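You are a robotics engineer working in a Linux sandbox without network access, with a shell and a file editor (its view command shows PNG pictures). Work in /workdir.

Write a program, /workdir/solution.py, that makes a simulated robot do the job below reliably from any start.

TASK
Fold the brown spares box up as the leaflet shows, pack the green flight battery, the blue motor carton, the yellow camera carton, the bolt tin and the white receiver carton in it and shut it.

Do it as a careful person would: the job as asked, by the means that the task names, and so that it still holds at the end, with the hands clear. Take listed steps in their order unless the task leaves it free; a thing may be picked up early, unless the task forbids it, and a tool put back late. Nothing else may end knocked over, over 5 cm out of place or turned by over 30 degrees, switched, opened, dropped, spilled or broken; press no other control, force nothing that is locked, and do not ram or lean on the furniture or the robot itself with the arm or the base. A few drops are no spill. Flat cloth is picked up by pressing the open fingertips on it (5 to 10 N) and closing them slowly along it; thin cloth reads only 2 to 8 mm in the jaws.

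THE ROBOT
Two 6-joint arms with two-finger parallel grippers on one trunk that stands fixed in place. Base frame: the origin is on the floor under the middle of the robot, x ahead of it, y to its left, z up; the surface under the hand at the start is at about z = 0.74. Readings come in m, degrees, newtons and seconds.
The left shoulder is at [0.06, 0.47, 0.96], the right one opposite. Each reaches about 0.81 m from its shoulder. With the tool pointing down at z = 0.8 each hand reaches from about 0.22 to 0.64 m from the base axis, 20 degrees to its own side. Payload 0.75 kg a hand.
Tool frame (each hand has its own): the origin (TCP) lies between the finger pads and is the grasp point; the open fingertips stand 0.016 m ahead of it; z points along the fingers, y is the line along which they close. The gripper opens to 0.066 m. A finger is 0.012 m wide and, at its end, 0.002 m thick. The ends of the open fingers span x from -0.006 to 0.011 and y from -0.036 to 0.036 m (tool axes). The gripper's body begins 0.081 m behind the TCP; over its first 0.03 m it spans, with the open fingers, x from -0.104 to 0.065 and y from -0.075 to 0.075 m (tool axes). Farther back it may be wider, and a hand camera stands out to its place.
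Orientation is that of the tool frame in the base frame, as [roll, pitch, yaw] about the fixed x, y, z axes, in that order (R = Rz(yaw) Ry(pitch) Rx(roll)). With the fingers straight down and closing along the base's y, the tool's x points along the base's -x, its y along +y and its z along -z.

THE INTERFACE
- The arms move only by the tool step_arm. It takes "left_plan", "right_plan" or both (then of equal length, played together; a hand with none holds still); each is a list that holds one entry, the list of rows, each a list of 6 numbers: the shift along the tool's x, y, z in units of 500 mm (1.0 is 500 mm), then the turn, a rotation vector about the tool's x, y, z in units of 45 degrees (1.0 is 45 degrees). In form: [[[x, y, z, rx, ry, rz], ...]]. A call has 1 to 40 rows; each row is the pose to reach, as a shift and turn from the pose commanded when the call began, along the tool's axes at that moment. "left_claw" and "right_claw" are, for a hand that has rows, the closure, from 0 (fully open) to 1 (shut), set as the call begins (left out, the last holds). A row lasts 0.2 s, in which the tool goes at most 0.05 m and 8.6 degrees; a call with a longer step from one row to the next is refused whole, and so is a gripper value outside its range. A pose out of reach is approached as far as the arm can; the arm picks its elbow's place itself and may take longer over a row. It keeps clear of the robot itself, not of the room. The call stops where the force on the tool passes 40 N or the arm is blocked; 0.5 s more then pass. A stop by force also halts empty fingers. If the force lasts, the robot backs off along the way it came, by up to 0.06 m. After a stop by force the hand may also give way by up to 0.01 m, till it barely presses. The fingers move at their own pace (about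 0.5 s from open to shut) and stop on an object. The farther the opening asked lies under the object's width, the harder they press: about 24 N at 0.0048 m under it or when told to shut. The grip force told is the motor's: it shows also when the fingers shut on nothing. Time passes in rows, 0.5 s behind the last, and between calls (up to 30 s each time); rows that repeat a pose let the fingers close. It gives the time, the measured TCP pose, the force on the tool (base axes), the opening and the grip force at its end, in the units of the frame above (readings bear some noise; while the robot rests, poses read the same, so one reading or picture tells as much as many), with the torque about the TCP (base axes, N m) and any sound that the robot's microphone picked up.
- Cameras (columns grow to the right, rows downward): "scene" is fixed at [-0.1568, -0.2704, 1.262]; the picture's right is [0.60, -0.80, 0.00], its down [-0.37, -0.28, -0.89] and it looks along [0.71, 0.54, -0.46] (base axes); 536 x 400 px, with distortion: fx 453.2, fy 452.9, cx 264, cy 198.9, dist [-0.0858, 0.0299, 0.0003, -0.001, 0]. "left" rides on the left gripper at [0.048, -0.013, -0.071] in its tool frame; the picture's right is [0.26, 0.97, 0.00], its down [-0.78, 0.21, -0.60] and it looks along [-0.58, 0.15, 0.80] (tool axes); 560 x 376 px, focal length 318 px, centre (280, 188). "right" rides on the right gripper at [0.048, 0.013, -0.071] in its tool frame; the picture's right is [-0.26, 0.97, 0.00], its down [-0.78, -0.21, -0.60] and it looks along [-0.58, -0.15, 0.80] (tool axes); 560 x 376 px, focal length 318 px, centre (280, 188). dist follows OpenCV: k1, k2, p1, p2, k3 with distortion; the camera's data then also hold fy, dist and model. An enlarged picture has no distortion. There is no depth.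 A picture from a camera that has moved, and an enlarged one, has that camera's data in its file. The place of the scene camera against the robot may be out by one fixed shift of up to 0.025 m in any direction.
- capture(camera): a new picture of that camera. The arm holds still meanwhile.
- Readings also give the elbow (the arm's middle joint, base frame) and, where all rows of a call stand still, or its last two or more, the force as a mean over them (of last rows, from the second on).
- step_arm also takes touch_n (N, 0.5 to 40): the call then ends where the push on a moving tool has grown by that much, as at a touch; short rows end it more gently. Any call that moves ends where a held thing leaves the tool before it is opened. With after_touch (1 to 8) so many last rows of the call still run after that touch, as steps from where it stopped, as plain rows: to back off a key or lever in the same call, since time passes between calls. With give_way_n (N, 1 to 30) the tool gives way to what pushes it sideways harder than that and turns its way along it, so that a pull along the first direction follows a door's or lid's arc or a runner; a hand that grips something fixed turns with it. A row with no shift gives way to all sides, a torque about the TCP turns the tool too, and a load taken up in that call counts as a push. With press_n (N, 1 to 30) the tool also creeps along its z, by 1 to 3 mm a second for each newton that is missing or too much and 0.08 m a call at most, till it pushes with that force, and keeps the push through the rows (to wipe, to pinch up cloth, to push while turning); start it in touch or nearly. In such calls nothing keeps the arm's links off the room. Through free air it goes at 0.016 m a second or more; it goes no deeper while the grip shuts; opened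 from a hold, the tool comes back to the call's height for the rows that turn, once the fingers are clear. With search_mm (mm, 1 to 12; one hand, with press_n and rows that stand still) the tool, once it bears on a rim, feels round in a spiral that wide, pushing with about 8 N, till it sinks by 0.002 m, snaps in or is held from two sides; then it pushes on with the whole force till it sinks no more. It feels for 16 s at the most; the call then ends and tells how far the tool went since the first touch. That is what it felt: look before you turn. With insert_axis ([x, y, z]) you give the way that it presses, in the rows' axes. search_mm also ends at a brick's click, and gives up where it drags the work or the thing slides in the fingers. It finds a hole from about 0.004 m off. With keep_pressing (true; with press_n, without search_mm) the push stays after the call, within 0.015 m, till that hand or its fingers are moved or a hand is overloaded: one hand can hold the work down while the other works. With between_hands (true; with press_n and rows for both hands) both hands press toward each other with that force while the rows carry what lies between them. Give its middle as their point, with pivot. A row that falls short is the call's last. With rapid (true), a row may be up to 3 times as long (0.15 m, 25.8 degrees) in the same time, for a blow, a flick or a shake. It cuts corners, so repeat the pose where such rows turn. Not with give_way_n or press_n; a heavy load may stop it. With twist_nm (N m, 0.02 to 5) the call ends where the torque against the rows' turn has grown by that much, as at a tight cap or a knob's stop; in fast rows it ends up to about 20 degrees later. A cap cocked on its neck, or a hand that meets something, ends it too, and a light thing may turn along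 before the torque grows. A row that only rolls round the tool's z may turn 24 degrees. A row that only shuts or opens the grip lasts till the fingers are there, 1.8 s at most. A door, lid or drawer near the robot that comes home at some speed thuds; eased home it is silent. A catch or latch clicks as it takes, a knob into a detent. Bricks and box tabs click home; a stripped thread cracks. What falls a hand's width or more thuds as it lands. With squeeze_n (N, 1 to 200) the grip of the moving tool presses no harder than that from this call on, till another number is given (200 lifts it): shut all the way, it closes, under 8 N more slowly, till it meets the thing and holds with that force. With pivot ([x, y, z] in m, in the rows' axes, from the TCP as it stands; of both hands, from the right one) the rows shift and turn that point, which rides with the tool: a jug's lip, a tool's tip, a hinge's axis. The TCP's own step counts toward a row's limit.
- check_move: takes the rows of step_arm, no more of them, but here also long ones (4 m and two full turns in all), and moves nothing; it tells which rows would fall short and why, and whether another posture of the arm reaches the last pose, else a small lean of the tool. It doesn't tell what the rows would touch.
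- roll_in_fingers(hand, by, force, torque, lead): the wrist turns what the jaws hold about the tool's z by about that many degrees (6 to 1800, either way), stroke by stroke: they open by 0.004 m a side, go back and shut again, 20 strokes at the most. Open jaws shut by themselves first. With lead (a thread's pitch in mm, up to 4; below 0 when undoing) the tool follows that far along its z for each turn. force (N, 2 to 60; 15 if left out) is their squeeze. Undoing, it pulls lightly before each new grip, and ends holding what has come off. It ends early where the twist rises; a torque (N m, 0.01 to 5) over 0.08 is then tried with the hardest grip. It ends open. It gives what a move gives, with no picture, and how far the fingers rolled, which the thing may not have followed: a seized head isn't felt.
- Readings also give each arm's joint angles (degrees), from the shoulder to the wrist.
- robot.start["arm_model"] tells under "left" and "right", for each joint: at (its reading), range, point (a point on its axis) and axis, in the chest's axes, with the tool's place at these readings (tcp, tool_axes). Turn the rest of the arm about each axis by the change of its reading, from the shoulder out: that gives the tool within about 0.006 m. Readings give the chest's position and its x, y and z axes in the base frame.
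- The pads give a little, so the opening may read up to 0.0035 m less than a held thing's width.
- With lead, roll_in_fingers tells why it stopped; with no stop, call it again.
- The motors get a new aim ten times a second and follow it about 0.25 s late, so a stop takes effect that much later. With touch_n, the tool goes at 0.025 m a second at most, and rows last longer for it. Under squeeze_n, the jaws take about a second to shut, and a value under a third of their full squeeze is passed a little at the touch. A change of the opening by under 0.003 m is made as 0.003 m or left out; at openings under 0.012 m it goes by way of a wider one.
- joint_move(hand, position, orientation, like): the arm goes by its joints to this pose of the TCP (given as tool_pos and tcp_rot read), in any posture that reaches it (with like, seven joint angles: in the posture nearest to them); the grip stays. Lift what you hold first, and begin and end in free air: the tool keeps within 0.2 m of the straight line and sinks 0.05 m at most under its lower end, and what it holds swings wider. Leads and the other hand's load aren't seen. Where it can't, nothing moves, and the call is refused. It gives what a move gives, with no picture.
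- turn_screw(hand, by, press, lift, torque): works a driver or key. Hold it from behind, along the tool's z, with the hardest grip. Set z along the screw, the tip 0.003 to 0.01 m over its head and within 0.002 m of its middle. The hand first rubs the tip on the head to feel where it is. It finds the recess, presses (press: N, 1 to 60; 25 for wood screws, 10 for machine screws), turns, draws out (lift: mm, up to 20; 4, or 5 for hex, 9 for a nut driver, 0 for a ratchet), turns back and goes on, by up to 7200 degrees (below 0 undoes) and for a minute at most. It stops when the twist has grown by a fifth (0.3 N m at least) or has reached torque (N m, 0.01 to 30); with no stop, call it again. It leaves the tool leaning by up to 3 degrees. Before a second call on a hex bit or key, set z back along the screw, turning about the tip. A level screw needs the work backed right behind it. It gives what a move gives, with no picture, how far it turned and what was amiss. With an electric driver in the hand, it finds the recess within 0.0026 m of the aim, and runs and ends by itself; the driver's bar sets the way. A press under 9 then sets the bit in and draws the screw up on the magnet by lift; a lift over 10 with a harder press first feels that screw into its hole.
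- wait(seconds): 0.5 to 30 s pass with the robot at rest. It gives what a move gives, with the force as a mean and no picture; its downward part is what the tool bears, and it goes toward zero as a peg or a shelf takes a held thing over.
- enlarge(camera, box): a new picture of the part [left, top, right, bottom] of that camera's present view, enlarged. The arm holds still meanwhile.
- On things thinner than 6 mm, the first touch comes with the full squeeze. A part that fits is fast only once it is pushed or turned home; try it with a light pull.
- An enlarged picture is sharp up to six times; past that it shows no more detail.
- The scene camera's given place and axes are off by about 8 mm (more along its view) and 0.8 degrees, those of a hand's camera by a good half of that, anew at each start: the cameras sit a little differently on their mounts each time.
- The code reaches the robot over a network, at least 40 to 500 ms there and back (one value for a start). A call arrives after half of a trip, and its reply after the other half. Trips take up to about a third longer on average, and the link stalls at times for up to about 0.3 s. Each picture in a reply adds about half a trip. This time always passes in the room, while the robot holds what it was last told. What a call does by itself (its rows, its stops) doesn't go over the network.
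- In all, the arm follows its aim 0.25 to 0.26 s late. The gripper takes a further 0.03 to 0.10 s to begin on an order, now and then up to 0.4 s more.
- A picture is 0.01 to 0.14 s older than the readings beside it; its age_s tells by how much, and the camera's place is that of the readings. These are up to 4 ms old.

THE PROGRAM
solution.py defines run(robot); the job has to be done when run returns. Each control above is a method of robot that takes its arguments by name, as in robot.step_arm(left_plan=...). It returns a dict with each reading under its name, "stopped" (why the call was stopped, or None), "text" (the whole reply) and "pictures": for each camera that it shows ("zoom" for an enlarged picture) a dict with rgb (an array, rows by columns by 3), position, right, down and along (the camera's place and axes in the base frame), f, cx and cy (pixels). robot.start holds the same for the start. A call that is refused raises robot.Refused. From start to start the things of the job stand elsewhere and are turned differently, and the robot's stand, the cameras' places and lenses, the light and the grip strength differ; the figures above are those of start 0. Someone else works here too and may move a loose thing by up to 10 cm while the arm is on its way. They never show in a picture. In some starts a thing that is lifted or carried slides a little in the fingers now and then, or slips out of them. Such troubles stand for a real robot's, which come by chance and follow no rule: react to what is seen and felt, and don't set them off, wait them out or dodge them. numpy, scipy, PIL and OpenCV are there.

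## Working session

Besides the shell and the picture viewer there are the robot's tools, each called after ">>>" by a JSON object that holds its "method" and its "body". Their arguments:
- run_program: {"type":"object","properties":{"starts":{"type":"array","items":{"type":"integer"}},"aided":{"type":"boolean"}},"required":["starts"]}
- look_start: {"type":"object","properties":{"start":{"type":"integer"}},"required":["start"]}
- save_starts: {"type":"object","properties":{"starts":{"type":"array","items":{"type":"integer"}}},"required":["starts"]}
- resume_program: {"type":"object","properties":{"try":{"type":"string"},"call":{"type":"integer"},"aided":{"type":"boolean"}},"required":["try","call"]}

Start 0 reads:
time: 0.0
left_tool_pos: [0.3747, 0.1863, 0.9682]
left_tcp_rot: [179.5, -0.5, 179.9]
left_ft_force: [-0.1, 0.1, -0.3]
left_wrist_torque: [-0.03, -0.03, 0.0]
left_gripper_width: 0.066
left_grip_force: 0.0
left_joint angles: [42.1, 14.7, 0.0, 88.3, 0.0, 77.8, 41.9]
left_elbow: [0.1589, 0.3801, 1.235]
right_tool_pos: [0.336, -0.1124, 1.0447]
right_tcp_rot: [-179.4, -0.4, -180.0]
right_ft_force: [1.1, 0.2, -0.2]
right_wrist_torque: [-0.06, 0.02, 0.01]
right_gripper_width: 0.066
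right_grip_force: 0.1
right_joint angles: [52.4, 19.1, 0.0, 67.0, 0.0, 94.6, 52.3]
right_elbow: [0.1541, -0.348, 1.2239]
chest position: [-0.0001, 0.0, 0.96]
chest axes: [[1.0, 0.0, 0.0], [0.0, 1.0, 0.0], [0.0, 0.0, 1.0]]
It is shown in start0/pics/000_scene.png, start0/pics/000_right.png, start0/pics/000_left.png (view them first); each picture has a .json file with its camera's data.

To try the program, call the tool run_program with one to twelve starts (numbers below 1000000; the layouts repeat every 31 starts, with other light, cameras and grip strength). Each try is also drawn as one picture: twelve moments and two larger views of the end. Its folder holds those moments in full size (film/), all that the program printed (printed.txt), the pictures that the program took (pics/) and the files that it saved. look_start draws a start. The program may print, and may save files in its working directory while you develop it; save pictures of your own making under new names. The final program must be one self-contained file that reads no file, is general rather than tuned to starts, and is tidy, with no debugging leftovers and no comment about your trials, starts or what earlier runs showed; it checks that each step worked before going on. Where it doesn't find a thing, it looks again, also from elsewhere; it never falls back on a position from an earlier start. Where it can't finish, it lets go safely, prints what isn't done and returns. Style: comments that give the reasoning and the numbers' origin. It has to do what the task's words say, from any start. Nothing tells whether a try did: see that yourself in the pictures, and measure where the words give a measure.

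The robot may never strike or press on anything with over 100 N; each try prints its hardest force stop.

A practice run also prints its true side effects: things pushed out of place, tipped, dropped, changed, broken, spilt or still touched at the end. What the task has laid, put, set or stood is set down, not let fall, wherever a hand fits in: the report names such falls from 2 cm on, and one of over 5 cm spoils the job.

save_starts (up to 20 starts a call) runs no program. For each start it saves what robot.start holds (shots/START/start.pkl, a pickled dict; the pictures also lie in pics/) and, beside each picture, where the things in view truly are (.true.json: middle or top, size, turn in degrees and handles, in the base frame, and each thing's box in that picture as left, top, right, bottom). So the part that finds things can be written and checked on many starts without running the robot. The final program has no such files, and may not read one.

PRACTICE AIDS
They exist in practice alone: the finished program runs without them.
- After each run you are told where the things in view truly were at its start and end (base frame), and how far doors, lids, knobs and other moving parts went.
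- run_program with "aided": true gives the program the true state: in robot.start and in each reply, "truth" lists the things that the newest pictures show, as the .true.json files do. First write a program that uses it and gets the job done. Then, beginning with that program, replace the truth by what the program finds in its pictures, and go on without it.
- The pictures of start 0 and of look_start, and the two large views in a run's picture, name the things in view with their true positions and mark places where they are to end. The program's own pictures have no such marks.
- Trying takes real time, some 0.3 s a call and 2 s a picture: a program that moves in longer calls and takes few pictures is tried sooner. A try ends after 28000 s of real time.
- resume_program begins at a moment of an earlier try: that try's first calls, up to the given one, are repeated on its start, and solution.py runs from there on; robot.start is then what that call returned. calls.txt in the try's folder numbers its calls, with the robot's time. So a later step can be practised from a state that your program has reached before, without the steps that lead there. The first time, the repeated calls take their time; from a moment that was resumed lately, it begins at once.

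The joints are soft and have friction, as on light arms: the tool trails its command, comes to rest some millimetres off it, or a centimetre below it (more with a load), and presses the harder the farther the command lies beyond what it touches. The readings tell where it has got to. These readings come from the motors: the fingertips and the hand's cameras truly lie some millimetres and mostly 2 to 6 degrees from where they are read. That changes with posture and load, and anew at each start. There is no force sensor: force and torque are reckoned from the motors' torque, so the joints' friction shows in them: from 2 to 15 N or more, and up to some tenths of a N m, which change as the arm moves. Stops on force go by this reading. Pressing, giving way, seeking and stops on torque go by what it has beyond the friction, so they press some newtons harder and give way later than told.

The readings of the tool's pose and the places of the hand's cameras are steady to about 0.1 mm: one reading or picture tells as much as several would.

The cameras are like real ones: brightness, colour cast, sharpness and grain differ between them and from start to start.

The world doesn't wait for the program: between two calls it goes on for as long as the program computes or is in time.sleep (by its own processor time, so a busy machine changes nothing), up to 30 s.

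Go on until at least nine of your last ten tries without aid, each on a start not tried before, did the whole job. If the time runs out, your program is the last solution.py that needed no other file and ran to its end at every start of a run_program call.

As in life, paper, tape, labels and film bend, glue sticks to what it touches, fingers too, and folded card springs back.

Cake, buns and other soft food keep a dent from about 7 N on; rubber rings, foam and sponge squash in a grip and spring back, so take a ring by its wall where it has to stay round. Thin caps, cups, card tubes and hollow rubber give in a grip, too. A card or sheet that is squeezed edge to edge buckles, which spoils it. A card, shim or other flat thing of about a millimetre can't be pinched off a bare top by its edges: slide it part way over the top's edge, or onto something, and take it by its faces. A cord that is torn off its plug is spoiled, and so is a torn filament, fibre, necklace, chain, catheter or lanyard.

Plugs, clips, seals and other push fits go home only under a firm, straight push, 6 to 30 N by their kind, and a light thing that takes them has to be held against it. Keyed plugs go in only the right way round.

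```bash
cd /workdir; ls -laR . | head -50; cat start0/pics/*.json; nproc; free -g; python3 -V
```

```text
.:
total 16
drwxr-xr-x  4 agent agent 4096 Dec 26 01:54 .
drwxr-xr-x 22 root  root  4096 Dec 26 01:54 ..
drwxr-xr-x  2 agent agent 4096 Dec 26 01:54 pics
drwxr-xr-x  3 agent agent 4096 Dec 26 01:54 start0

./pics:
total 8
drwxr-xr-x 2 agent agent 4096 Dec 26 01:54 .
drwxr-xr-x 4 agent agent 4096 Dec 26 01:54 ..

./start0:
total 12
drwxr-xr-x 3 agent agent 4096 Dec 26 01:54 .
drwxr-xr-x 4 agent agent 4096 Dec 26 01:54 ..
drwxr-xr-x 2 agent agent 4096 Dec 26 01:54 pics

./start0/pics:
total 948
drwxr-xr-x 2 agent agent   4096 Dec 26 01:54 .
drwxr-xr-x 3 agent agent   4096 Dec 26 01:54 ..
-rw-r--r-- 1 agent agent    196 Jan  1  1970 000_left.json
-rw-r--r-- 1 agent agent 313597 Jan  1  1970 000_left.png
-rw-r--r-- 1 agent agent    197 Jan  1  1970 000_right.json
-rw-r--r-- 1 agent agent 298999 Jan  1  1970 000_right.png
-rw-r--r-- 1 agent agent    276 Jan  1  1970 000_scene.json
-rw-r--r-- 1 agent agent 333943 Jan  1  1970 000_scene.png
{"position": [0.3272, 0.1736, 1.0398], "right": [-0.2542, 0.9671, 0.0112], "down": [0.7812, 0.1985, 0.5918], "along": [0.5702, 0.1591, -0.806], "f": 318.3, "cx": 280.0, "cy": 188.0, "age_s": 0.04}{"position": [0.2885, -0.0986, 1.1157], "right": [0.255, 0.9669, -0.0105], "down": [0.78, -0.1992, 0.5932], "along": [0.5715, -0.1594, -0.805], "f": 318.3, "cx": 280.0, "cy": 188.0, "age_s": 0.042}{"position": [-0.1568, -0.2704, 1.262], "right": [0.6032, -0.7976, 0.0], "down": [-0.3672, -0.2777, -0.8877], "along": [0.708, 0.5355, -0.4604], "f": 453.2, "cx": 264.0, "cy": 198.9, "fy": 452.9, "dist": [-0.0858, 0.0299, 0.0003, -0.001, 0], "model": "radial", "age_s": 0.058}2
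               total        used        free      shared  buff/cache   available
Mem:               3           0           3           0           0           3
Swap:              0           0           0
Python 3.13.15
```

View /workdir/start0/pics/000_scene.png

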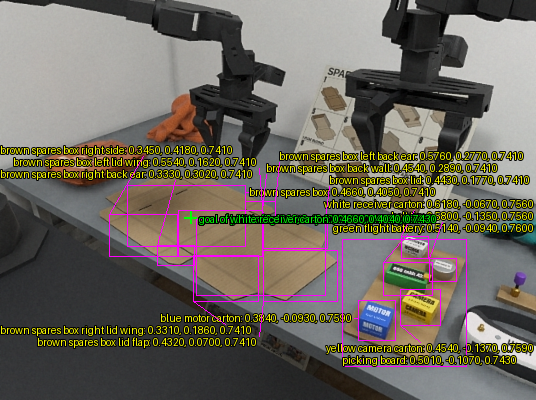

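View /workdir/start0/pics/000_right.png

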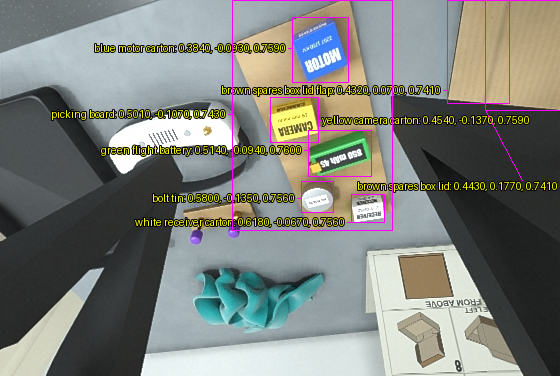

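View /workdir/start0/pics/000_left.png

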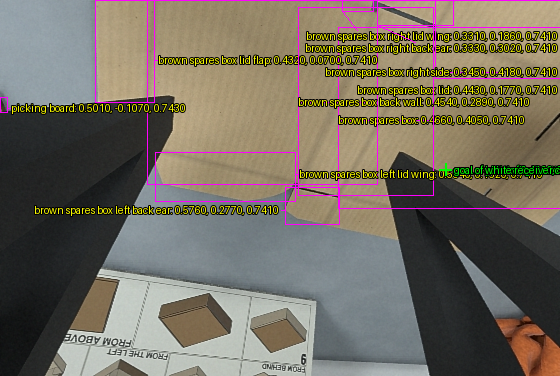

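>>> {"method": "save_starts", "body": {"starts": [0,1,2,3,4,5,6,7,8,9,10,11,12,13,14,15,16,17,18,19]}}

```text
shots/0: start.pkl, pics/000_scene.true.json, pics/000_right.true.json, pics/000_left.true.json
shots/1: start.pkl, pics/000_scene.true.json, pics/000_right.true.json, pics/000_left.true.json
shots/2: start.pkl, pics/000_scene.true.json, pics/000_right.true.json, pics/000_left.true.json
shots/3: start.pkl, pics/000_scene.true.json, pics/000_right.true.json, pics/000_left.true.json
shots/4: start.pkl, pics/000_scene.true.json, pics/000_right.true.json, pics/000_left.true.json
shots/5: start.pkl, pics/000_scene.true.json, pics/000_right.true.json, pics/000_left.true.json
shots/6: start.pkl, pics/000_scene.true.json, pics/000_right.true.json, pics/000_left.true.json
shots/7: start.pkl, pics/000_scene.true.json, pics/000_right.true.json, pics/000_left.true.json
shots/8: start.pkl, pics/000_scene.true.json, pics/000_right.true.json, pics/000_left.true.json
shots/9: start.pkl, pics/000_scene.true.json, pics/000_right.true.json, pics/000_left.true.json
shots/10: start.pkl, pics/000_scene.true.json, pics/000_right.true.json, pics/000_left.true.json
shots/11: start.pkl, pics/000_scene.true.json, pics/000_right.true.json, pics/000_left.true.json
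shots/12: start.pkl, pics/000_scene.true.json, pics/000_right.true.json, pics/000_left.true.json
shots/13: start.pkl, pics/000_scene.true.json, pics/000_right.true.json, pics/000_left.true.json
shots/14: start.pkl, pics/000_scene.true.json, pics/000_right.true.json, pics/000_left.true.json
shots/15: start.pkl, pics/000_scene.true.json, pics/000_right.true.json, pics/000_left.true.json
shots/16: start.pkl, pics/000_scene.true.json, pics/000_right.true.json, pics/000_left.true.json
shots/17: start.pkl, pics/000_scene.true.json, pics/000_right.true.json, pics/000_left.true.json
shots/18: start.pkl, pics/000_scene.true.json, pics/000_right.true.json, pics/000_left.true.json
shots/19: start.pkl, pics/000_scene.true.json, pics/000_right.true.json, pics/000_left.true.json
```

```bash
cd /workdir; ls shots/0 shots/0/pics; cat shots/0/pics/000_scene.true.json; echo; python3 -c "
import pickle
d=pickle.load(open('shots/0/start.pkl','rb'))
for k,v in d.items():
    if k=='pictures':
        for c,p in v.items(): print(c,{a:(b if a!='rgb' else b.shape) for a,b in p.items()})
    else: print(k,':',v)
"; pip list 2>/dev/null
```

```text
shots/0:
pics
start.pkl

shots/0/pics:
000_left.json
000_left.png
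000_left.true.json
000_right.json
000_right.png
000_right.true.json
000_scene.json
000_scene.png
000_scene.true.json
{"time_s": 0.0, "things": [{"name": "brown spares box", "centre": [0.466, 0.405, 0.741], "size": [0.193, 0.183, 0.003], "yaw": 174.0, "tilt": 0, "foot_top_z": [0.74, 0.743], "box": [127, 185, 245, 246]}, {"name": "green flight battery", "centre": [0.514, -0.094, 0.76], "size": [0.075, 0.034, 0.029], "yaw": -82.0, "tilt": 0, "foot_top_z": [0.746, 0.775], "box": [383, 262, 432, 295]}, {"name": "brown spares box inside", "top": [0.466, 0.404, 0.743], "size": [0.166, 0.146], "yaw": 174.0}, {"name": "blue motor carton", "centre": [0.384, -0.093, 0.759], "size": [0.044, 0.044, 0.027], "yaw": -81.0, "tilt": 0, "foot_top_z": [0.746, 0.773], "box": [358, 300, 395, 340]}, {"name": "yellow camera carton", "centre": [0.454, -0.137, 0.759], "size": [0.05, 0.036, 0.026], "yaw": -90.0, "tilt": 0, "foot_top_z": [0.746, 0.772], "box": [400, 289, 440, 325]}, {"name": "bolt tin", "centre": [0.58, -0.135, 0.756], "size": [0.045, 0.044, 0.02], "yaw": -85.0, "tilt": 0, "foot_top_z": [0.746, 0.766], "box": [429, 258, 456, 281]}, {"name": "white receiver carton", "centre": [0.618, -0.067, 0.756], "size": [0.042, 0.03, 0.02], "yaw": -91.0, "tilt": 0, "foot_top_z": [0.746, 0.766], "box": [401, 236, 428, 258]}, {"name": "brown spares box right lid wing", "centre": [0.331, 0.186, 0.741], "handles": [[0.315, 0.175, 0.741]], "moves": "turns", "axis": [0.1, 0.99, 0.0], "pivot": [0.351, 0.187, 0.741], "now": 0.0, "shut_open": [90.0, 0.0], "box": [193, 255, 258, 301]}, {"name": "brown spares box lid", "centre": [0.443, 0.177, 0.741], "moves": "turns", "axis": [-0.99, 0.1, 0.0], "pivot": [0.452, 0.264, 0.741], "now": 0.0, "shut_open": [90.0, 0.0], "box": [196, 219, 325, 295]}, {"name": "brown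 spares box right back ear", "centre": [0.333, 0.302, 0.741], "handles": [[0.335, 0.28, 0.741]], "moves": "turns", "axis": [-0.99, 0.1, 0.0], "pivot": [0.335, 0.33, 0.741], "now": 0.0, "shut_open": [90.0, 0.0], "box": [157, 245, 194, 265]}, {"name": "brown spares box lid flap", "centre": [0.432, 0.07, 0.741], "handles": [[0.43, 0.057, 0.741]], "moves": "turns", "axis": [-0.99, 0.1, 0.0], "pivot": [0.434, 0.091, 0.741], "now": 0.0, "shut_open": [90.0, 0.0], "box": [263, 250, 337, 301]}, {"name": "brown spares box back wall", "centre": [0.454, 0.289, 0.741], "moves": "turns", "axis": [-0.99, 0.1, 0.0], "pivot": [0.457, 0.314, 0.741], "now": -0.0, "shut_open": [90.0, 0.0], "box": [178, 210, 262, 256]}, {"name": "brown spares box left lid wing", "centre": [0.554, 0.162, 0.741], "handles": [[0.567, 0.149, 0.741]], "moves": "turns", "axis": [-0.1, -0.99, 0.0], "pivot": [0.534, 0.168, 0.741], "now": 0.0, "shut_open": [90.0, 0.0], "box": [263, 218, 327, 248]}, {"name": "brown spares box left back ear", "centre": [0.576, 0.277, 0.741], "handles": [[0.563, 0.256, 0.741]], "moves": "turns", "axis": [-0.99, 0.1, 0.0], "pivot": [0.579, 0.305, 0.741], "now": 0.0, "shut_open": [90.0, 0.0], "box": [245, 201, 275, 219]}, {"name": "brown spares box right side", "centre": [0.345, 0.418, 0.741], "moves": "turns", "axis": [0.1, 0.99, 0.0], "pivot": [0.37, 0.415, 0.741], "now": 0.0, "shut_open": [90.0, 0.0], "box": [109, 214, 177, 256]}, {"name": "picking board", "centre": [0.501, -0.107, 0.743], "size": [0.13, 0.3, 0.006], "yaw": -85.0, "tilt": 0, "foot_top_z": [0.74, 0.746], "box": [342, 239, 466, 366]}]}
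stopped : None
text : time: 0.0
left_tool_pos: [0.3747, 0.1863, 0.9682]
left_tcp_rot: [179.5, -0.5, 179.9]
left_ft_force: [-0.1, 0.1, -0.3]
left_wrist_torque: [-0.03, -0.03, 0.0]
left_gripper_width: 0.066
left_grip_force: 0.0
left_joint angles: [42.1, 14.7, 0.0, 88.3, 0.0, 77.8, 41.9]
left_elbow: [0.1589, 0.3801, 1.235]
right_tool_pos: [0.336, -0.1124, 1.0447]
right_tcp_rot: [-179.4, -0.4, -180.0]
right_ft_force: [1.1, 0.2, -0.2]
right_wrist_torque: [-0.06, 0.02, 0.01]
right_gripper_width: 0.066
right_grip_force: 0.1
right_joint angles: [52.4, 19.1, 0.0, 67.0, 0.0, 94.6, 52.3]
right_elbow: [0.1541, -0.348, 1.2239]
chest position: [-0.0001, 0.0, 0.96]
chest axes: [[1.0, 0.0, 0.0], [0.0, 1.0, 0.0], [0.0, 0.0, 1.0]]
time : 0.0
left_tool_pos : [0.3747, 0.1863, 0.9682]
left_tcp_rot : [179.5, -0.5, 179.9]
left_ft_force : [-0.1, 0.1, -0.3]
left_wrist_torque : [-0.03, -0.03, 0.0]
left_gripper_width : 0.066
left_grip_force : 0.0
left_joint angles : [42.1, 14.7, 0.0, 88.3, 0.0, 77.8, 41.9]
left_elbow : [0.1589, 0.3801, 1.235]
right_tool_pos : [0.336, -0.1124, 1.0447]
right_tcp_rot : [-179.4, -0.4, -180.0]
right_ft_force : [1.1, 0.2, -0.2]
right_wrist_torque : [-0.06, 0.02, 0.01]
right_gripper_width : 0.066
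right_grip_force : 0.1
right_joint angles : [52.4, 19.1, 0.0, 67.0, 0.0, 94.6, 52.3]
right_elbow : [0.1541, -0.348, 1.2239]
chest position : [-0.0001, 0.0, 0.96]
chest axes : [[1.0, 0.0, 0.0], [0.0, 1.0, 0.0], [0.0, 0.0, 1.0]]
scene {'position': array([-0.1568, -0.2704,  1.262 ]), 'right': array([ 0.6032, -0.7976,  0.    ]), 'down': array([-0.3672, -0.2777, -0.8877]), 'along': array([ 0.708 ,  0.5355, -0.4604]), 'f': 453.2, 'cx': 264.0, 'cy': 198.9, 'fy': 452.9, 'dist': array([-0.0858,  0.0299,  0.0003, -0.001 ,  0.    ]), 'model': 'radial', 'age_s': 0.058, 'rgb': (400, 536, 3)}
right {'position': array([ 0.2885, -0.0986,  1.1157]), 'right': array([ 0.255 ,  0.9669, -0.0105]), 'down': array([ 0.78  , -0.1992,  0.5932]), 'along': array([ 0.5715, -0.1594, -0.805 ]), 'f': 318.3, 'cx': 280.0, 'cy': 188.0, 'age_s': 0.042, 'rgb': (376, 560, 3)}
left {'position': array([0.3272, 0.1736, 1.0398]), 'right': array([-0.2542,  0.9671,  0.0112]), 'down': array([0.7812, 0.1985, 0.5918]), 'along': array([ 0.5702,  0.1591, -0.806 ]), 'f': 318.3, 'cx': 280.0, 'cy': 188.0, 'age_s': 0.04, 'rgb': (376, 560, 3)}
arm_model : {'left': {'at': [42.08, 14.68, 0.0, 88.27, -0.03, 77.76, 41.93], 'range': [[-175.0, 175.0], [-104.0, 70.0], [0.0, 0.0], [2.0, 178.0], [-175.0, 175.0], [-105.0, 126.0], [-175.0, 175.0]], 'point': [[0.06, 0.47, -0.048], [0.06, 0.47, 0.0], [0.06, 0.47, 0.0], [0.1592, 0.3804, 0.2751], [0.3038, 0.2498, 0.2303], [0.3762, 0.1845, 0.2079], [0.3752, 0.1854, 0.1031]], 'axis': [[0.0, 0.0, -1.0], [0.6702, 0.7422, 0.0], [0.0, 0.0, 0.0], [0.6702, 0.7422, 0.0], [-0.7233, 0.6531, 0.2241], [0.6702, 0.7421, 0.0004], [0.0089, -0.0086, 0.9999]], 'slides': [False, False, False, False, False, False, False], 'tcp': [0.3745, 0.1862, 0.0081], 'tool_axes': [[-1.0, 0.0018, 0.0081], [0.0019, 1.0, 0.0086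], [-0.0081, 0.0086, -0.9999]]}, 'right': {'at': [52.35, 19.14, 0.0, 66.98, 0.0, 94.58, 52.26], 'range': [[-175.0, 175.0], [-104.0, 70.0], [0.0, 0.0], [2.0, 178.0], [-175.0, 175.0], [-105.0, 126.0], [-175.0, 175.0]], 'point': [[0.06, -0.47, -0.0481], [0.06, -0.47, 0.0], [0.06, -0.47, 0.0], [0.1544, -0.3476, 0.2639], [0.2763, -0.1896, 0.2774], [0.3373, -0.1106, 0.2842], [0.3365, -0.1116, 0.1794]], 'axis': [[0.0, 0.0, 1.0], [-0.7918, 0.6108, 0.0], [0.0, 0.0, 0.0], [-0.7918, 0.6108, 0.0], [0.6094, 0.79, 0.0676], [-0.7918, 0.6108, 0.0], [-0.0075, -0.0097, -0.9999]], 'slides': [False, False, False, False, False, False, False], 'tcp': [0.3359, -0.1125, 0.0844], 'tool_axes': [[-1.0, -0.0008, 0.0067], [-0.0008, 1.0, -0.0097], [-0.0067, -0.0097, -0.9999]]}}
```

View /workdir/shots/0/pics/000_scene.png

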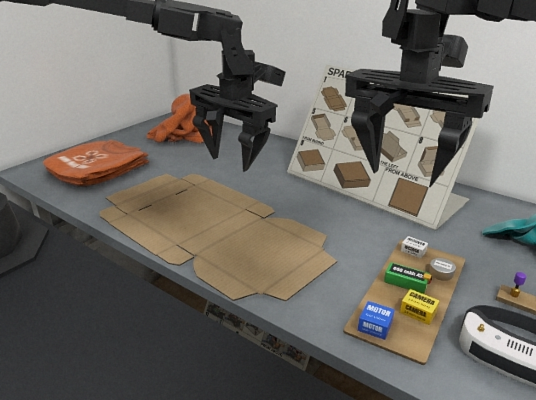

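```bash
cd /workdir; python3 -c "
from PIL import Image
for k in range(2):
    W=Image.new('RGB',(536*3,400*3))
    for i in range(9):
        W.paste(Image.open(f'shots/{k*9+i+1}/pics/000_scene.png').resize((536,400)),((i%3)*536,(i//3)*400))
    W.save(f'm{k}.png')
"
python3 - <<'E'
import json,glob
for s in range(20):
    T={}
    for f in glob.glob(f'/workdir/shots/{s}/pics/*.true.json'):
        for t in json.load(open(f))['things']: T[t['name']]=t
    b=T['brown spares box']
    print(s,b['centre'],b['size'],b['yaw'],T.get('picking board',{}).get('centre'),T.get('picking board',{}).get('yaw'), [n.replace('brown spares box ','') for n in T if n.startswith('brown')] if s<3 else '')
E
```

```text
0 [0.466, 0.405, 0.741] [0.193, 0.183, 0.003] 174.0 [0.501, -0.107, 0.743] -85.0 ['brown spares box', 'inside', 'right lid wing', 'lid', 'right back ear', 'lid flap', 'back wall', 'left lid wing', 'left back ear', 'right side']
1 [0.386, 0.277, 0.741] [0.193, 0.183, 0.003] 167.0 [0.44, -0.192, 0.743] -80.0 ['brown spares box', 'inside', 'lid flap', 'back wall', 'right back ear', 'lid', 'left lid wing', 'right lid wing', 'right side']
2 [0.437, 0.284, 0.741] [0.193, 0.183, 0.003] -179.0 [0.473, -0.209, 0.743] -86.0 ['brown spares box', 'inside', 'right lid wing', 'right back ear', 'lid', 'lid flap', 'back wall', 'right side']
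3 [0.49, 0.248, 0.741] [0.193, 0.183, 0.003] 178.0 None None 
4 [0.433, 0.398, 0.741] [0.193, 0.183, 0.003] -173.0 [0.471, -0.085, 0.743] -94.0 
5 [0.486, 0.33, 0.741] [0.193, 0.183, 0.003] 165.0 [0.512, -0.161, 0.743] -89.0 
6 [0.454, 0.377, 0.741] [0.193, 0.183, 0.003] 167.0 [0.469, -0.107, 0.743] -92.0 
7 [0.414, 0.15, 0.741] [0.193, 0.183, 0.003] -22.0 [0.46, -0.231, 0.743] -84.0 
8 [0.432, 0.313, 0.741] [0.193, 0.183, 0.003] -171.0 [0.457, -0.176, 0.743] -99.0 
9 [0.375, 0.359, 0.741] [0.193, 0.183, 0.003] 179.0 [0.478, -0.115, 0.743] -97.0 
10 [0.48, 0.262, 0.741] [0.193, 0.183, 0.003] 171.0 [0.461, -0.178, 0.743] -79.0 
11 [0.441, 0.308, 0.741] [0.193, 0.183, 0.003] 162.0 None None 
12 [0.445, 0.226, 0.741] [0.193, 0.183, 0.003] 173.0 [0.47, -0.259, 0.743] -92.0 
13 [0.512, 0.321, 0.741] [0.193, 0.183, 0.003] 156.0 [0.47, -0.175, 0.743] 89.0 
14 [0.411, 0.402, 0.741] [0.193, 0.183, 0.003] 149.0 None None 
15 [0.498, 0.29, 0.741] [0.193, 0.183, 0.003] 169.0 [0.522, -0.196, 0.743] -96.0 
16 [0.523, 0.231, 0.741] [0.193, 0.183, 0.003] 178.0 [0.5, -0.262, 0.743] -95.0 
17 [0.461, 0.203, 0.741] [0.193, 0.183, 0.003] -178.0 [0.475, -0.225, 0.743] -85.0 
18 [0.388, 0.255, 0.741] [0.193, 0.183, 0.003] 165.0 [0.462, -0.192, 0.743] -81.0 
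19 [0.429, 0.194, 0.741] [0.193, 0.183, 0.003] 171.0 [0.507, -0.255, 0.743] -97.0 
```

View /workdir/m0.png

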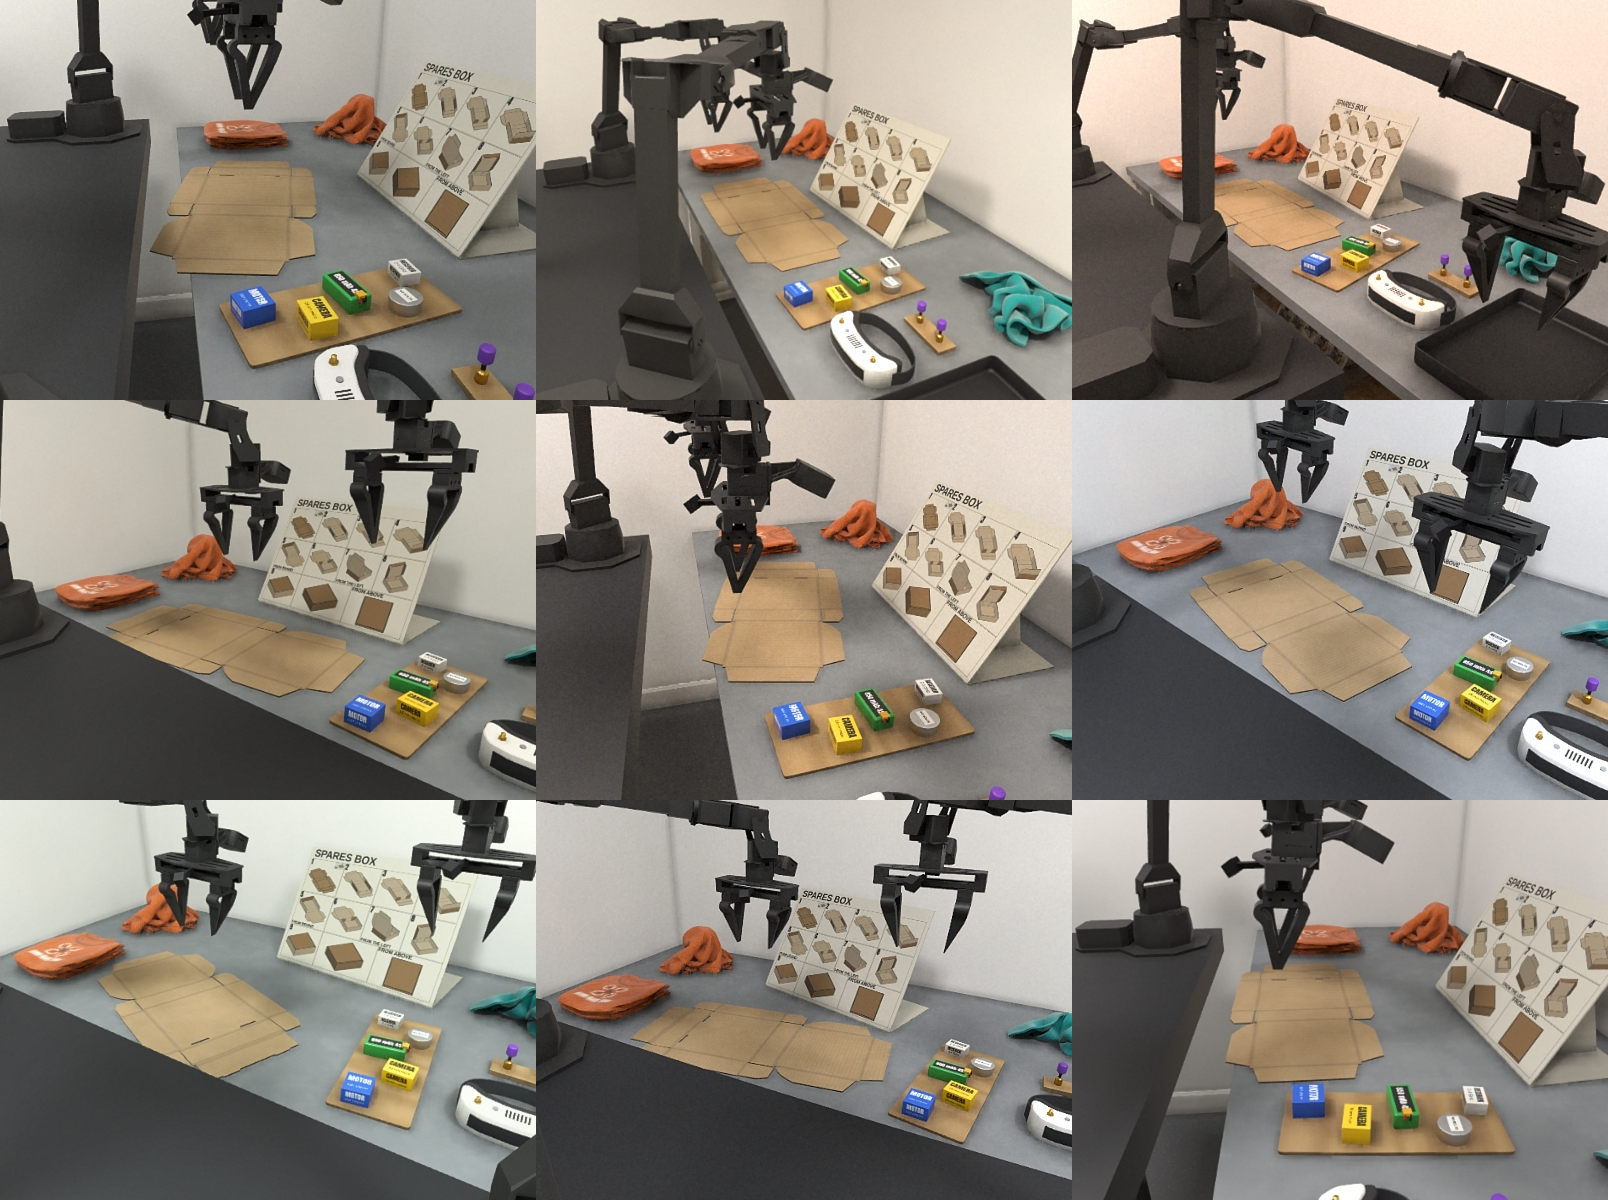

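View /workdir/m1.png

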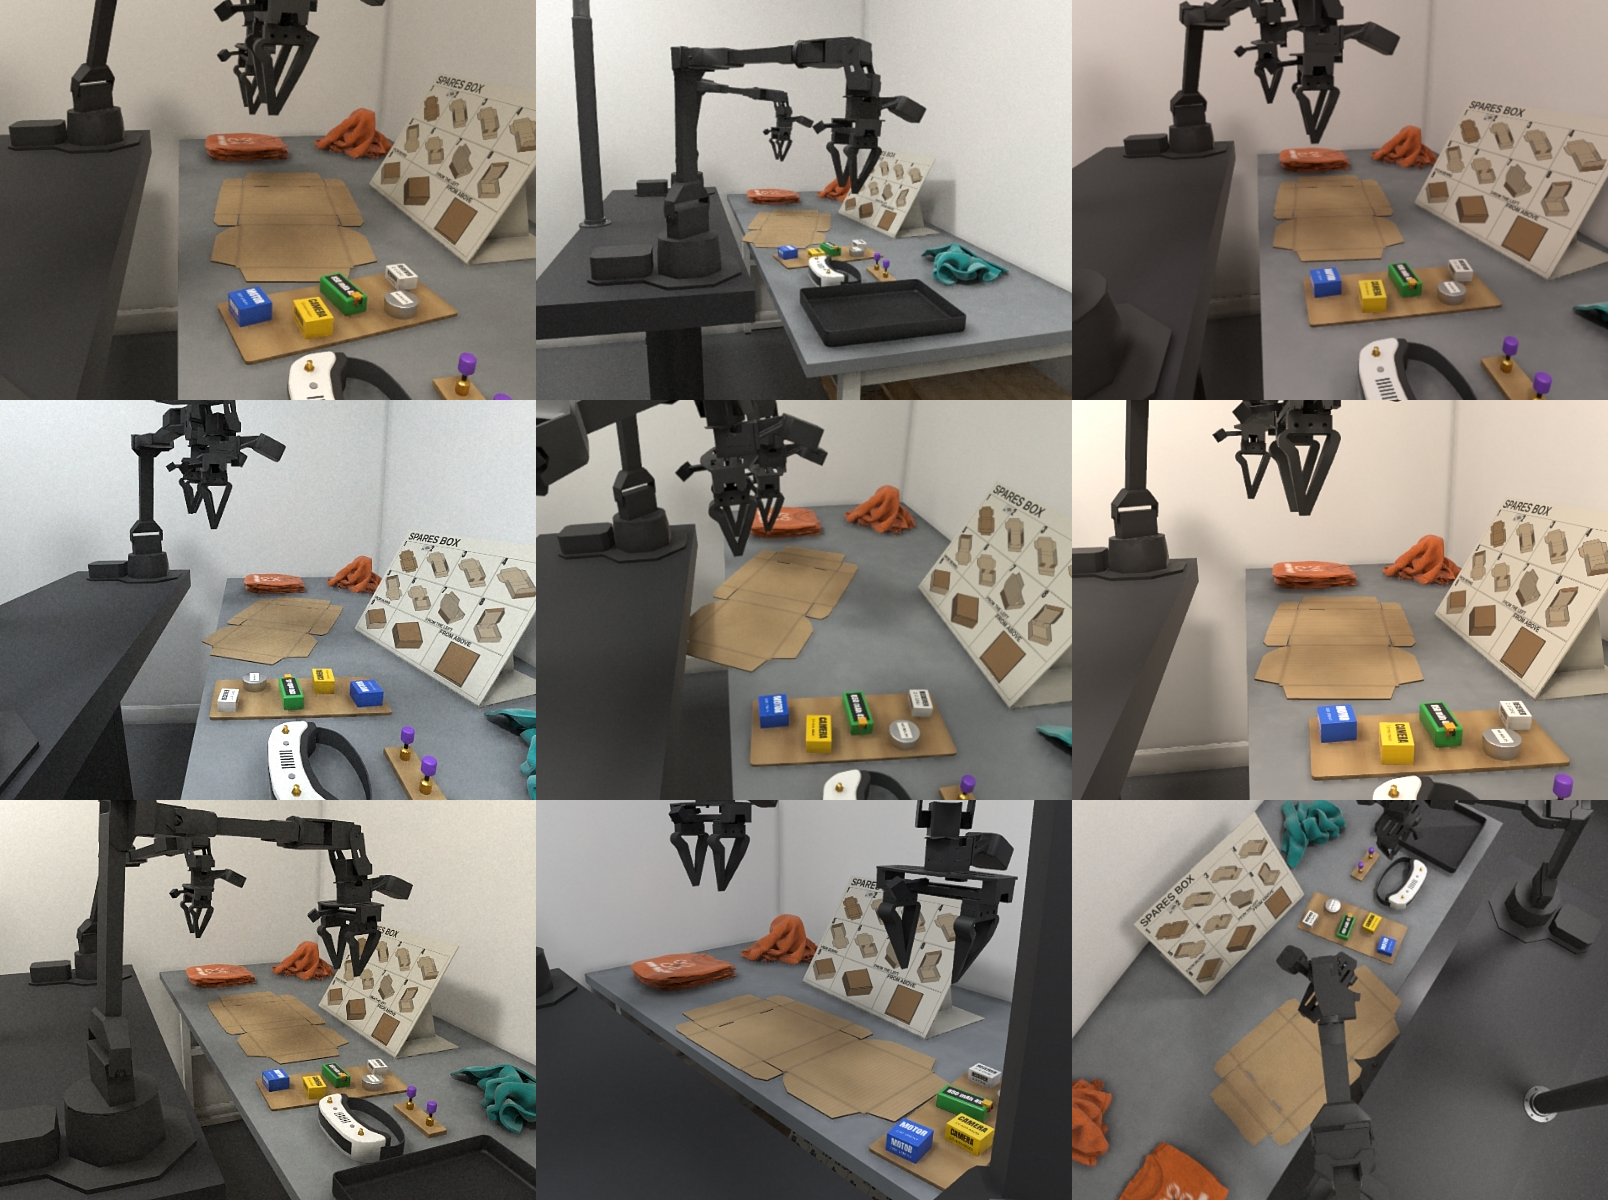

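>>> {"method": "save_starts", "body": {"starts": [20,21,22,23,24,25,26,27,28,29,30]}}

```text
shots/20: start.pkl, pics/000_scene.true.json, pics/000_right.true.json, pics/000_left.true.json
shots/21: start.pkl, pics/000_scene.true.json, pics/000_right.true.json, pics/000_left.true.json
shots/22: start.pkl, pics/000_scene.true.json, pics/000_right.true.json, pics/000_left.true.json
shots/23: start.pkl, pics/000_scene.true.json, pics/000_right.true.json, pics/000_left.true.json
shots/24: start.pkl, pics/000_scene.true.json, pics/000_right.true.json, pics/000_left.true.json
shots/25: start.pkl, pics/000_scene.true.json, pics/000_right.true.json, pics/000_left.true.json
shots/26: start.pkl, pics/000_scene.true.json, pics/000_right.true.json, pics/000_left.true.json
shots/27: start.pkl, pics/000_scene.true.json, pics/000_right.true.json, pics/000_left.true.json
shots/28: start.pkl, pics/000_scene.true.json, pics/000_right.true.json, pics/000_left.true.json
shots/29: start.pkl, pics/000_scene.true.json, pics/000_right.true.json, pics/000_left.true.json
shots/30: start.pkl, pics/000_scene.true.json, pics/000_right.true.json, pics/000_left.true.json
```

```bash
cd /workdir; cat > solution.py <<'E'
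import json, numpy as np
from PIL import Image
def run(robot):
    print(json.dumps(robot.start.get('truth'),default=str))
    for n,b in dict(a=[330,75,420,145],b=[410,85,510,160],c=[320,130,420,205],d=[390,140,500,220],e=[330,190,470,285]).items():
        r=robot.enlarge(camera='scene',box=b)
        Image.fromarray(r['pictures']['zoom']['rgb']).save(f'z_{n}.png')
        print({k:v for k,v in r['pictures']['zoom'].items() if k!='rgb'}, r['pictures']['zoom']['rgb'].shape)
    r=robot.enlarge(camera='scene',box=[125,150,345,290])
    Image.fromarray(r['pictures']['zoom']['rgb']).save(f'z_f.png')
    print(r['text'])
    print([m for m in dir(robot) if not m.startswith('_')])
E
```

```text
(no output)
```

>>> {"method": "run_program", "body": {"starts": [5], "aided": true}}

```text
start 5: the program ran to its end; ended at 2 s after 6 calls; force stops 0; side effects: none; picture: runs/003_start5/film.png
truly, at the start (base frame, m): brown spares box middle [0.486, 0.33, 0.741], turned 165.0 degrees; green flight battery middle [0.526, -0.149, 0.76], turned -86.0 degrees; brown spares box inside top [0.486, 0.329, 0.743], turned 165.0 degrees; blue motor carton middle [0.396, -0.139, 0.759], turned -85.0 degrees; yellow camera carton middle [0.463, -0.188, 0.759], turned -94.0 degrees; bolt tin middle [0.589, -0.194, 0.756], turned -89.0 degrees; white receiver carton middle [0.632, -0.13, 0.756], turned -95.0 degrees; brown spares box lid flap middle [0.397, 0.006, 0.741], turned to 0.0 degrees (shut 90.0, open 0.0); picking board middle [0.512, -0.161, 0.743], turned -89.0 degrees; brown spares box right lid wing middle [0.316, 0.136, 0.741], turned to 0.0 degrees (shut 90.0, open 0.0); brown spares box right back ear middle [0.337, 0.25, 0.741], turned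 to 0.0 degrees (shut 90.0, open 0.0); brown spares box lid middle [0.425, 0.109, 0.741], turned to 0.0 degrees (shut 90.0, open 0.0); brown spares box back wall middle [0.455, 0.217, 0.741], turned to -0.0 degrees (shut 90.0, open 0.0); brown spares box left lid wing middle [0.532, 0.076, 0.741], turned to 0.0 degrees (shut 90.0, open 0.0); brown spares box right side middle [0.368, 0.363, 0.741], turned to 0.0 degrees (shut 90.0, open 0.0); video goggles middle [0.464, -0.39, 0.766], turned -90.0 degrees
truly, at the end (base frame, m): brown spares box middle [0.486, 0.33, 0.741], turned 165.0 degrees; green flight battery middle [0.526, -0.149, 0.76], turned -86.0 degrees; brown spares box inside top [0.486, 0.329, 0.743], turned 165.0 degrees; blue motor carton middle [0.396, -0.139, 0.759], turned -85.0 degrees; yellow camera carton middle [0.463, -0.188, 0.759], turned -94.0 degrees; bolt tin middle [0.589, -0.194, 0.756], turned -89.0 degrees; white receiver carton middle [0.632, -0.13, 0.756], turned -95.0 degrees; brown spares box lid flap middle [0.397, 0.006, 0.741], turned to 0.0 degrees (shut 90.0, open 0.0); picking board middle [0.512, -0.161, 0.743], turned -89.0 degrees; brown spares box right lid wing middle [0.316, 0.136, 0.741], turned to 0.0 degrees (shut 90.0, open 0.0); brown spares box right back ear middle [0.337, 0.25, 0.741], turned to 0.0 degrees (shut 90.0, open 0.0); brown spares box lid middle [0.425, 0.109, 0.741], turned to 0.0 degrees (shut 90.0, open 0.0); brown spares box back wall middle [0.455, 0.217, 0.741], turned to -0.0 degrees (shut 90.0, open 0.0); brown spares box left lid wing middle [0.532, 0.076, 0.741], turned to 0.0 degrees (shut 90.0, open 0.0); brown spares box right side middle [0.368, 0.363, 0.741], turned to 0.0 degrees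 (shut 90.0, open 0.0); video goggles middle [0.464, -0.39, 0.766], turned -90.0 degrees
truly, parts that move: brown spares box lid flap turns from 90 (shut) to 0 (open) degrees: 0 at the start, 0 to 0 on the way, 0 at the end; brown spares box right lid wing turns from 90 (shut) to 0 (open) degrees: 0 at the start, 0 to 0 on the way, 0 at the end; brown spares box right back ear turns from 90 (shut) to 0 (open) degrees: 0 at the start, 0 to 0 on the way, 0 at the end; brown spares box lid turns from 90 (shut) to 0 (open) degrees: 0 at the start, 0 to 0 on the way, 0 at the end; brown spares box back wall turns from 90 (shut) to 0 (open) degrees: -0 at the start, -0 to -0 on the way, -0 at the end; brown spares box left lid wing turns from 90 (shut) to 0 (open) degrees: 0 at the start, 0 to 0 on the way, 0 at the end; brown spares box right side turns from 90 (shut) to 0 (open) degrees: 0 at the start, 0 to 0 on the way, 0 at the end
}, {"name": "brown spares box right back ear", "centre": [0.337, 0.25, 0.741], "handles": [[0.336, 0.228, 0.741]], "moves": "turns", "axis": [-0.96, 0.27, 0.0], "pivot": [0.344, 0.278, 0.741], "now": 0.0, "shut_open": [90.0, 0.0]}, {"name": "brown spares box lid", "centre": [0.425, 0.109, 0.741], "moves": "turns", "axis": [-0.96, 0.27, 0.0], "pivot": [0.448, 0.193, 0.741], "now": 0.0, "shut_open": [90.0, 0.0]}, {"name": "brown spares box back wall", "centre": [0.455, 0.217, 0.741], "moves": "turns", "axis": [-0.96, 0.27, 0.0], "pivot": [0.462, 0.242, 0.741], "now": -0.0, "shut_open": [90.0, 0.0]}, {"name": "brown spares box left lid wing", "centre": [0.532, 0.076, 0.741], "handles": [[0.544, 0.061, 0.741]], "moves": "turns", "axis": [-0.27, -0.96, 0.0], "pivot": [0.514, 0.085, 0.741], "now": 0.0, "shut_open": [90.0, 0.0]}, {"name": "brown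 spares box right side", "centre": [0.368, 0.363, 0.741], "moves": "turns", "axis": [0.27, 0.96, 0.0], "pivot": [0.393, 0.356, 0.741], "now": 0.0, "shut_open": [90.0, 0.0]}, {"name": "video goggles", "centre": [0.464, -0.39, 0.766], "size": [0.172, 0.119, 0.052], "yaw": -90.0, "tilt": 0, "foot_top_z": [0.74, 0.792]}]
{'position': array([ 0.2764, -0.6155,  1.2224]), 'right': array([ 0.9632, -0.2688,  0.    ]), 'down': array([-0.1197, -0.4288, -0.8954]), 'along': array([ 0.2407,  0.8625, -0.4452]), 'f': 2409.8, 'cx': -349.2, 'cy': 692.2, 'age_s': 0.058} (396, 536, 3)
{'position': array([ 0.2764, -0.6155,  1.2224]), 'right': array([ 0.9632, -0.2688,  0.    ]), 'down': array([-0.1197, -0.4288, -0.8954]), 'along': array([ 0.2407,  0.8625, -0.4452]), 'f': 2214.3, 'cx': -743.5, 'cy': 593.3, 'age_s': 0.057} (396, 536, 3)
{'position': array([ 0.2764, -0.6155,  1.2224]), 'right': array([ 0.9632, -0.2688,  0.    ]), 'down': array([-0.1197, -0.4288, -0.8954]), 'along': array([ 0.2407,  0.8625, -0.4452]), 'f': 2287.7, 'cx': -289.5, 'cy': 363.5, 'age_s': 0.082} (396, 536, 3)
{'position': array([ 0.2764, -0.6155,  1.2224]), 'right': array([ 0.9632, -0.2688,  0.    ]), 'down': array([-0.1197, -0.4288, -0.8954]), 'along': array([ 0.2407,  0.8625, -0.4452]), 'f': 2043.3, 'cx': -590.2, 'cy': 288.2, 'age_s': 0.068} (396, 536, 3)
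{'position': array([ 0.2764, -0.6155,  1.2224]), 'right': array([ 0.9632, -0.2688,  0.    ]), 'down': array([-0.1197, -0.4288, -0.8954]), 'along': array([ 0.2407,  0.8625, -0.4452]), 'f': 1630.5, 'cx': -245.2, 'cy': 51.3, 'age_s': 0.084} (396, 536, 3)
2.41 times; it has an f, cx and cy of its own
['Refused', 'start']
```

```bash
cd /workdir; ls runs/003_start5 runs/003_start5/*/; python3 -c "
from PIL import Image
W=Image.new('RGB',(536*3,396*2))
for i,n in enumerate('abecdf'):
    W.paste(Image.open(f'runs/003_start5/z_{n}.png'),((i%3)*536,(i//3)*396))
W.save('m0.png')
"
python3 - <<'E'
import json,glob
for s in range(20,31):
    T={}
    for f in glob.glob(f'/workdir/shots/{s}/pics/*.true.json'):
        for t in json.load(open(f))['things']: T[t['name']]=t
    b=T['brown spares box']
    print(s,b['centre'],b['size'],b['yaw'],T.get('picking board',{}).get('centre'),T.get('picking board',{}).get('yaw'))
E
```

```text
runs/003_start5:
calls.txt
film
film.png
pics
printed.txt
solution.py
z_a.png
z_b.png
z_c.png
z_d.png
z_e.png
z_f.png

runs/003_start5/film/:
00_0s.png
01_0s.png
02_0s.png
03_0s.png
04_0s.png
05_0s.png
06_2s.png
07_2s.png
08_2s.png
09_2s.png
10_2s.png
11_2s.png

runs/003_start5/pics/:
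000_left.json
000_left.png
000_right.json
000_right.png
000_scene.json
000_scene.png
001_zoom.json
001_zoom.png
002_zoom.json
002_zoom.png
003_zoom.json
003_zoom.png
004_zoom.json
004_zoom.png
005_zoom.json
005_zoom.png
006_zoom.json
006_zoom.png
20 [0.528, 0.352, 0.741] [0.193, 0.183, 0.003] 155.0 [0.472, -0.142, 0.743] -97.0
21 [0.393, 0.296, 0.741] [0.193, 0.183, 0.003] -160.0 [0.448, -0.173, 0.743] -95.0
22 [0.469, 0.218, 0.741] [0.193, 0.183, 0.003] -175.0 [0.479, -0.287, 0.743] -83.0
23 [0.455, 0.273, 0.741] [0.193, 0.183, 0.003] 164.0 [0.507, -0.237, 0.743] -102.0
24 [0.415, 0.201, 0.741] [0.193, 0.183, 0.003] 169.0 [0.419, -0.253, 0.743] 85.0
25 [0.41, 0.256, 0.741] [0.193, 0.183, 0.003] 177.0 [0.474, -0.189, 0.743] -93.0
26 [0.469, 0.143, 0.741] [0.193, 0.183, 0.003] 178.0 [0.467, -0.313, 0.743] -94.0
27 [0.432, 0.426, 0.741] [0.193, 0.183, 0.003] 163.0 [0.453, -0.11, 0.743] -94.0
28 [0.4, 0.272, 0.741] [0.193, 0.183, 0.003] 179.0 [0.481, -0.178, 0.743] 80.0
29 [0.513, 0.369, 0.741] [0.193, 0.183, 0.003] 174.0 [0.458, -0.08, 0.743] -80.0
30 [0.44, 0.283, 0.741] [0.193, 0.183, 0.003] 178.0 [0.449, -0.204, 0.743] -90.0
```

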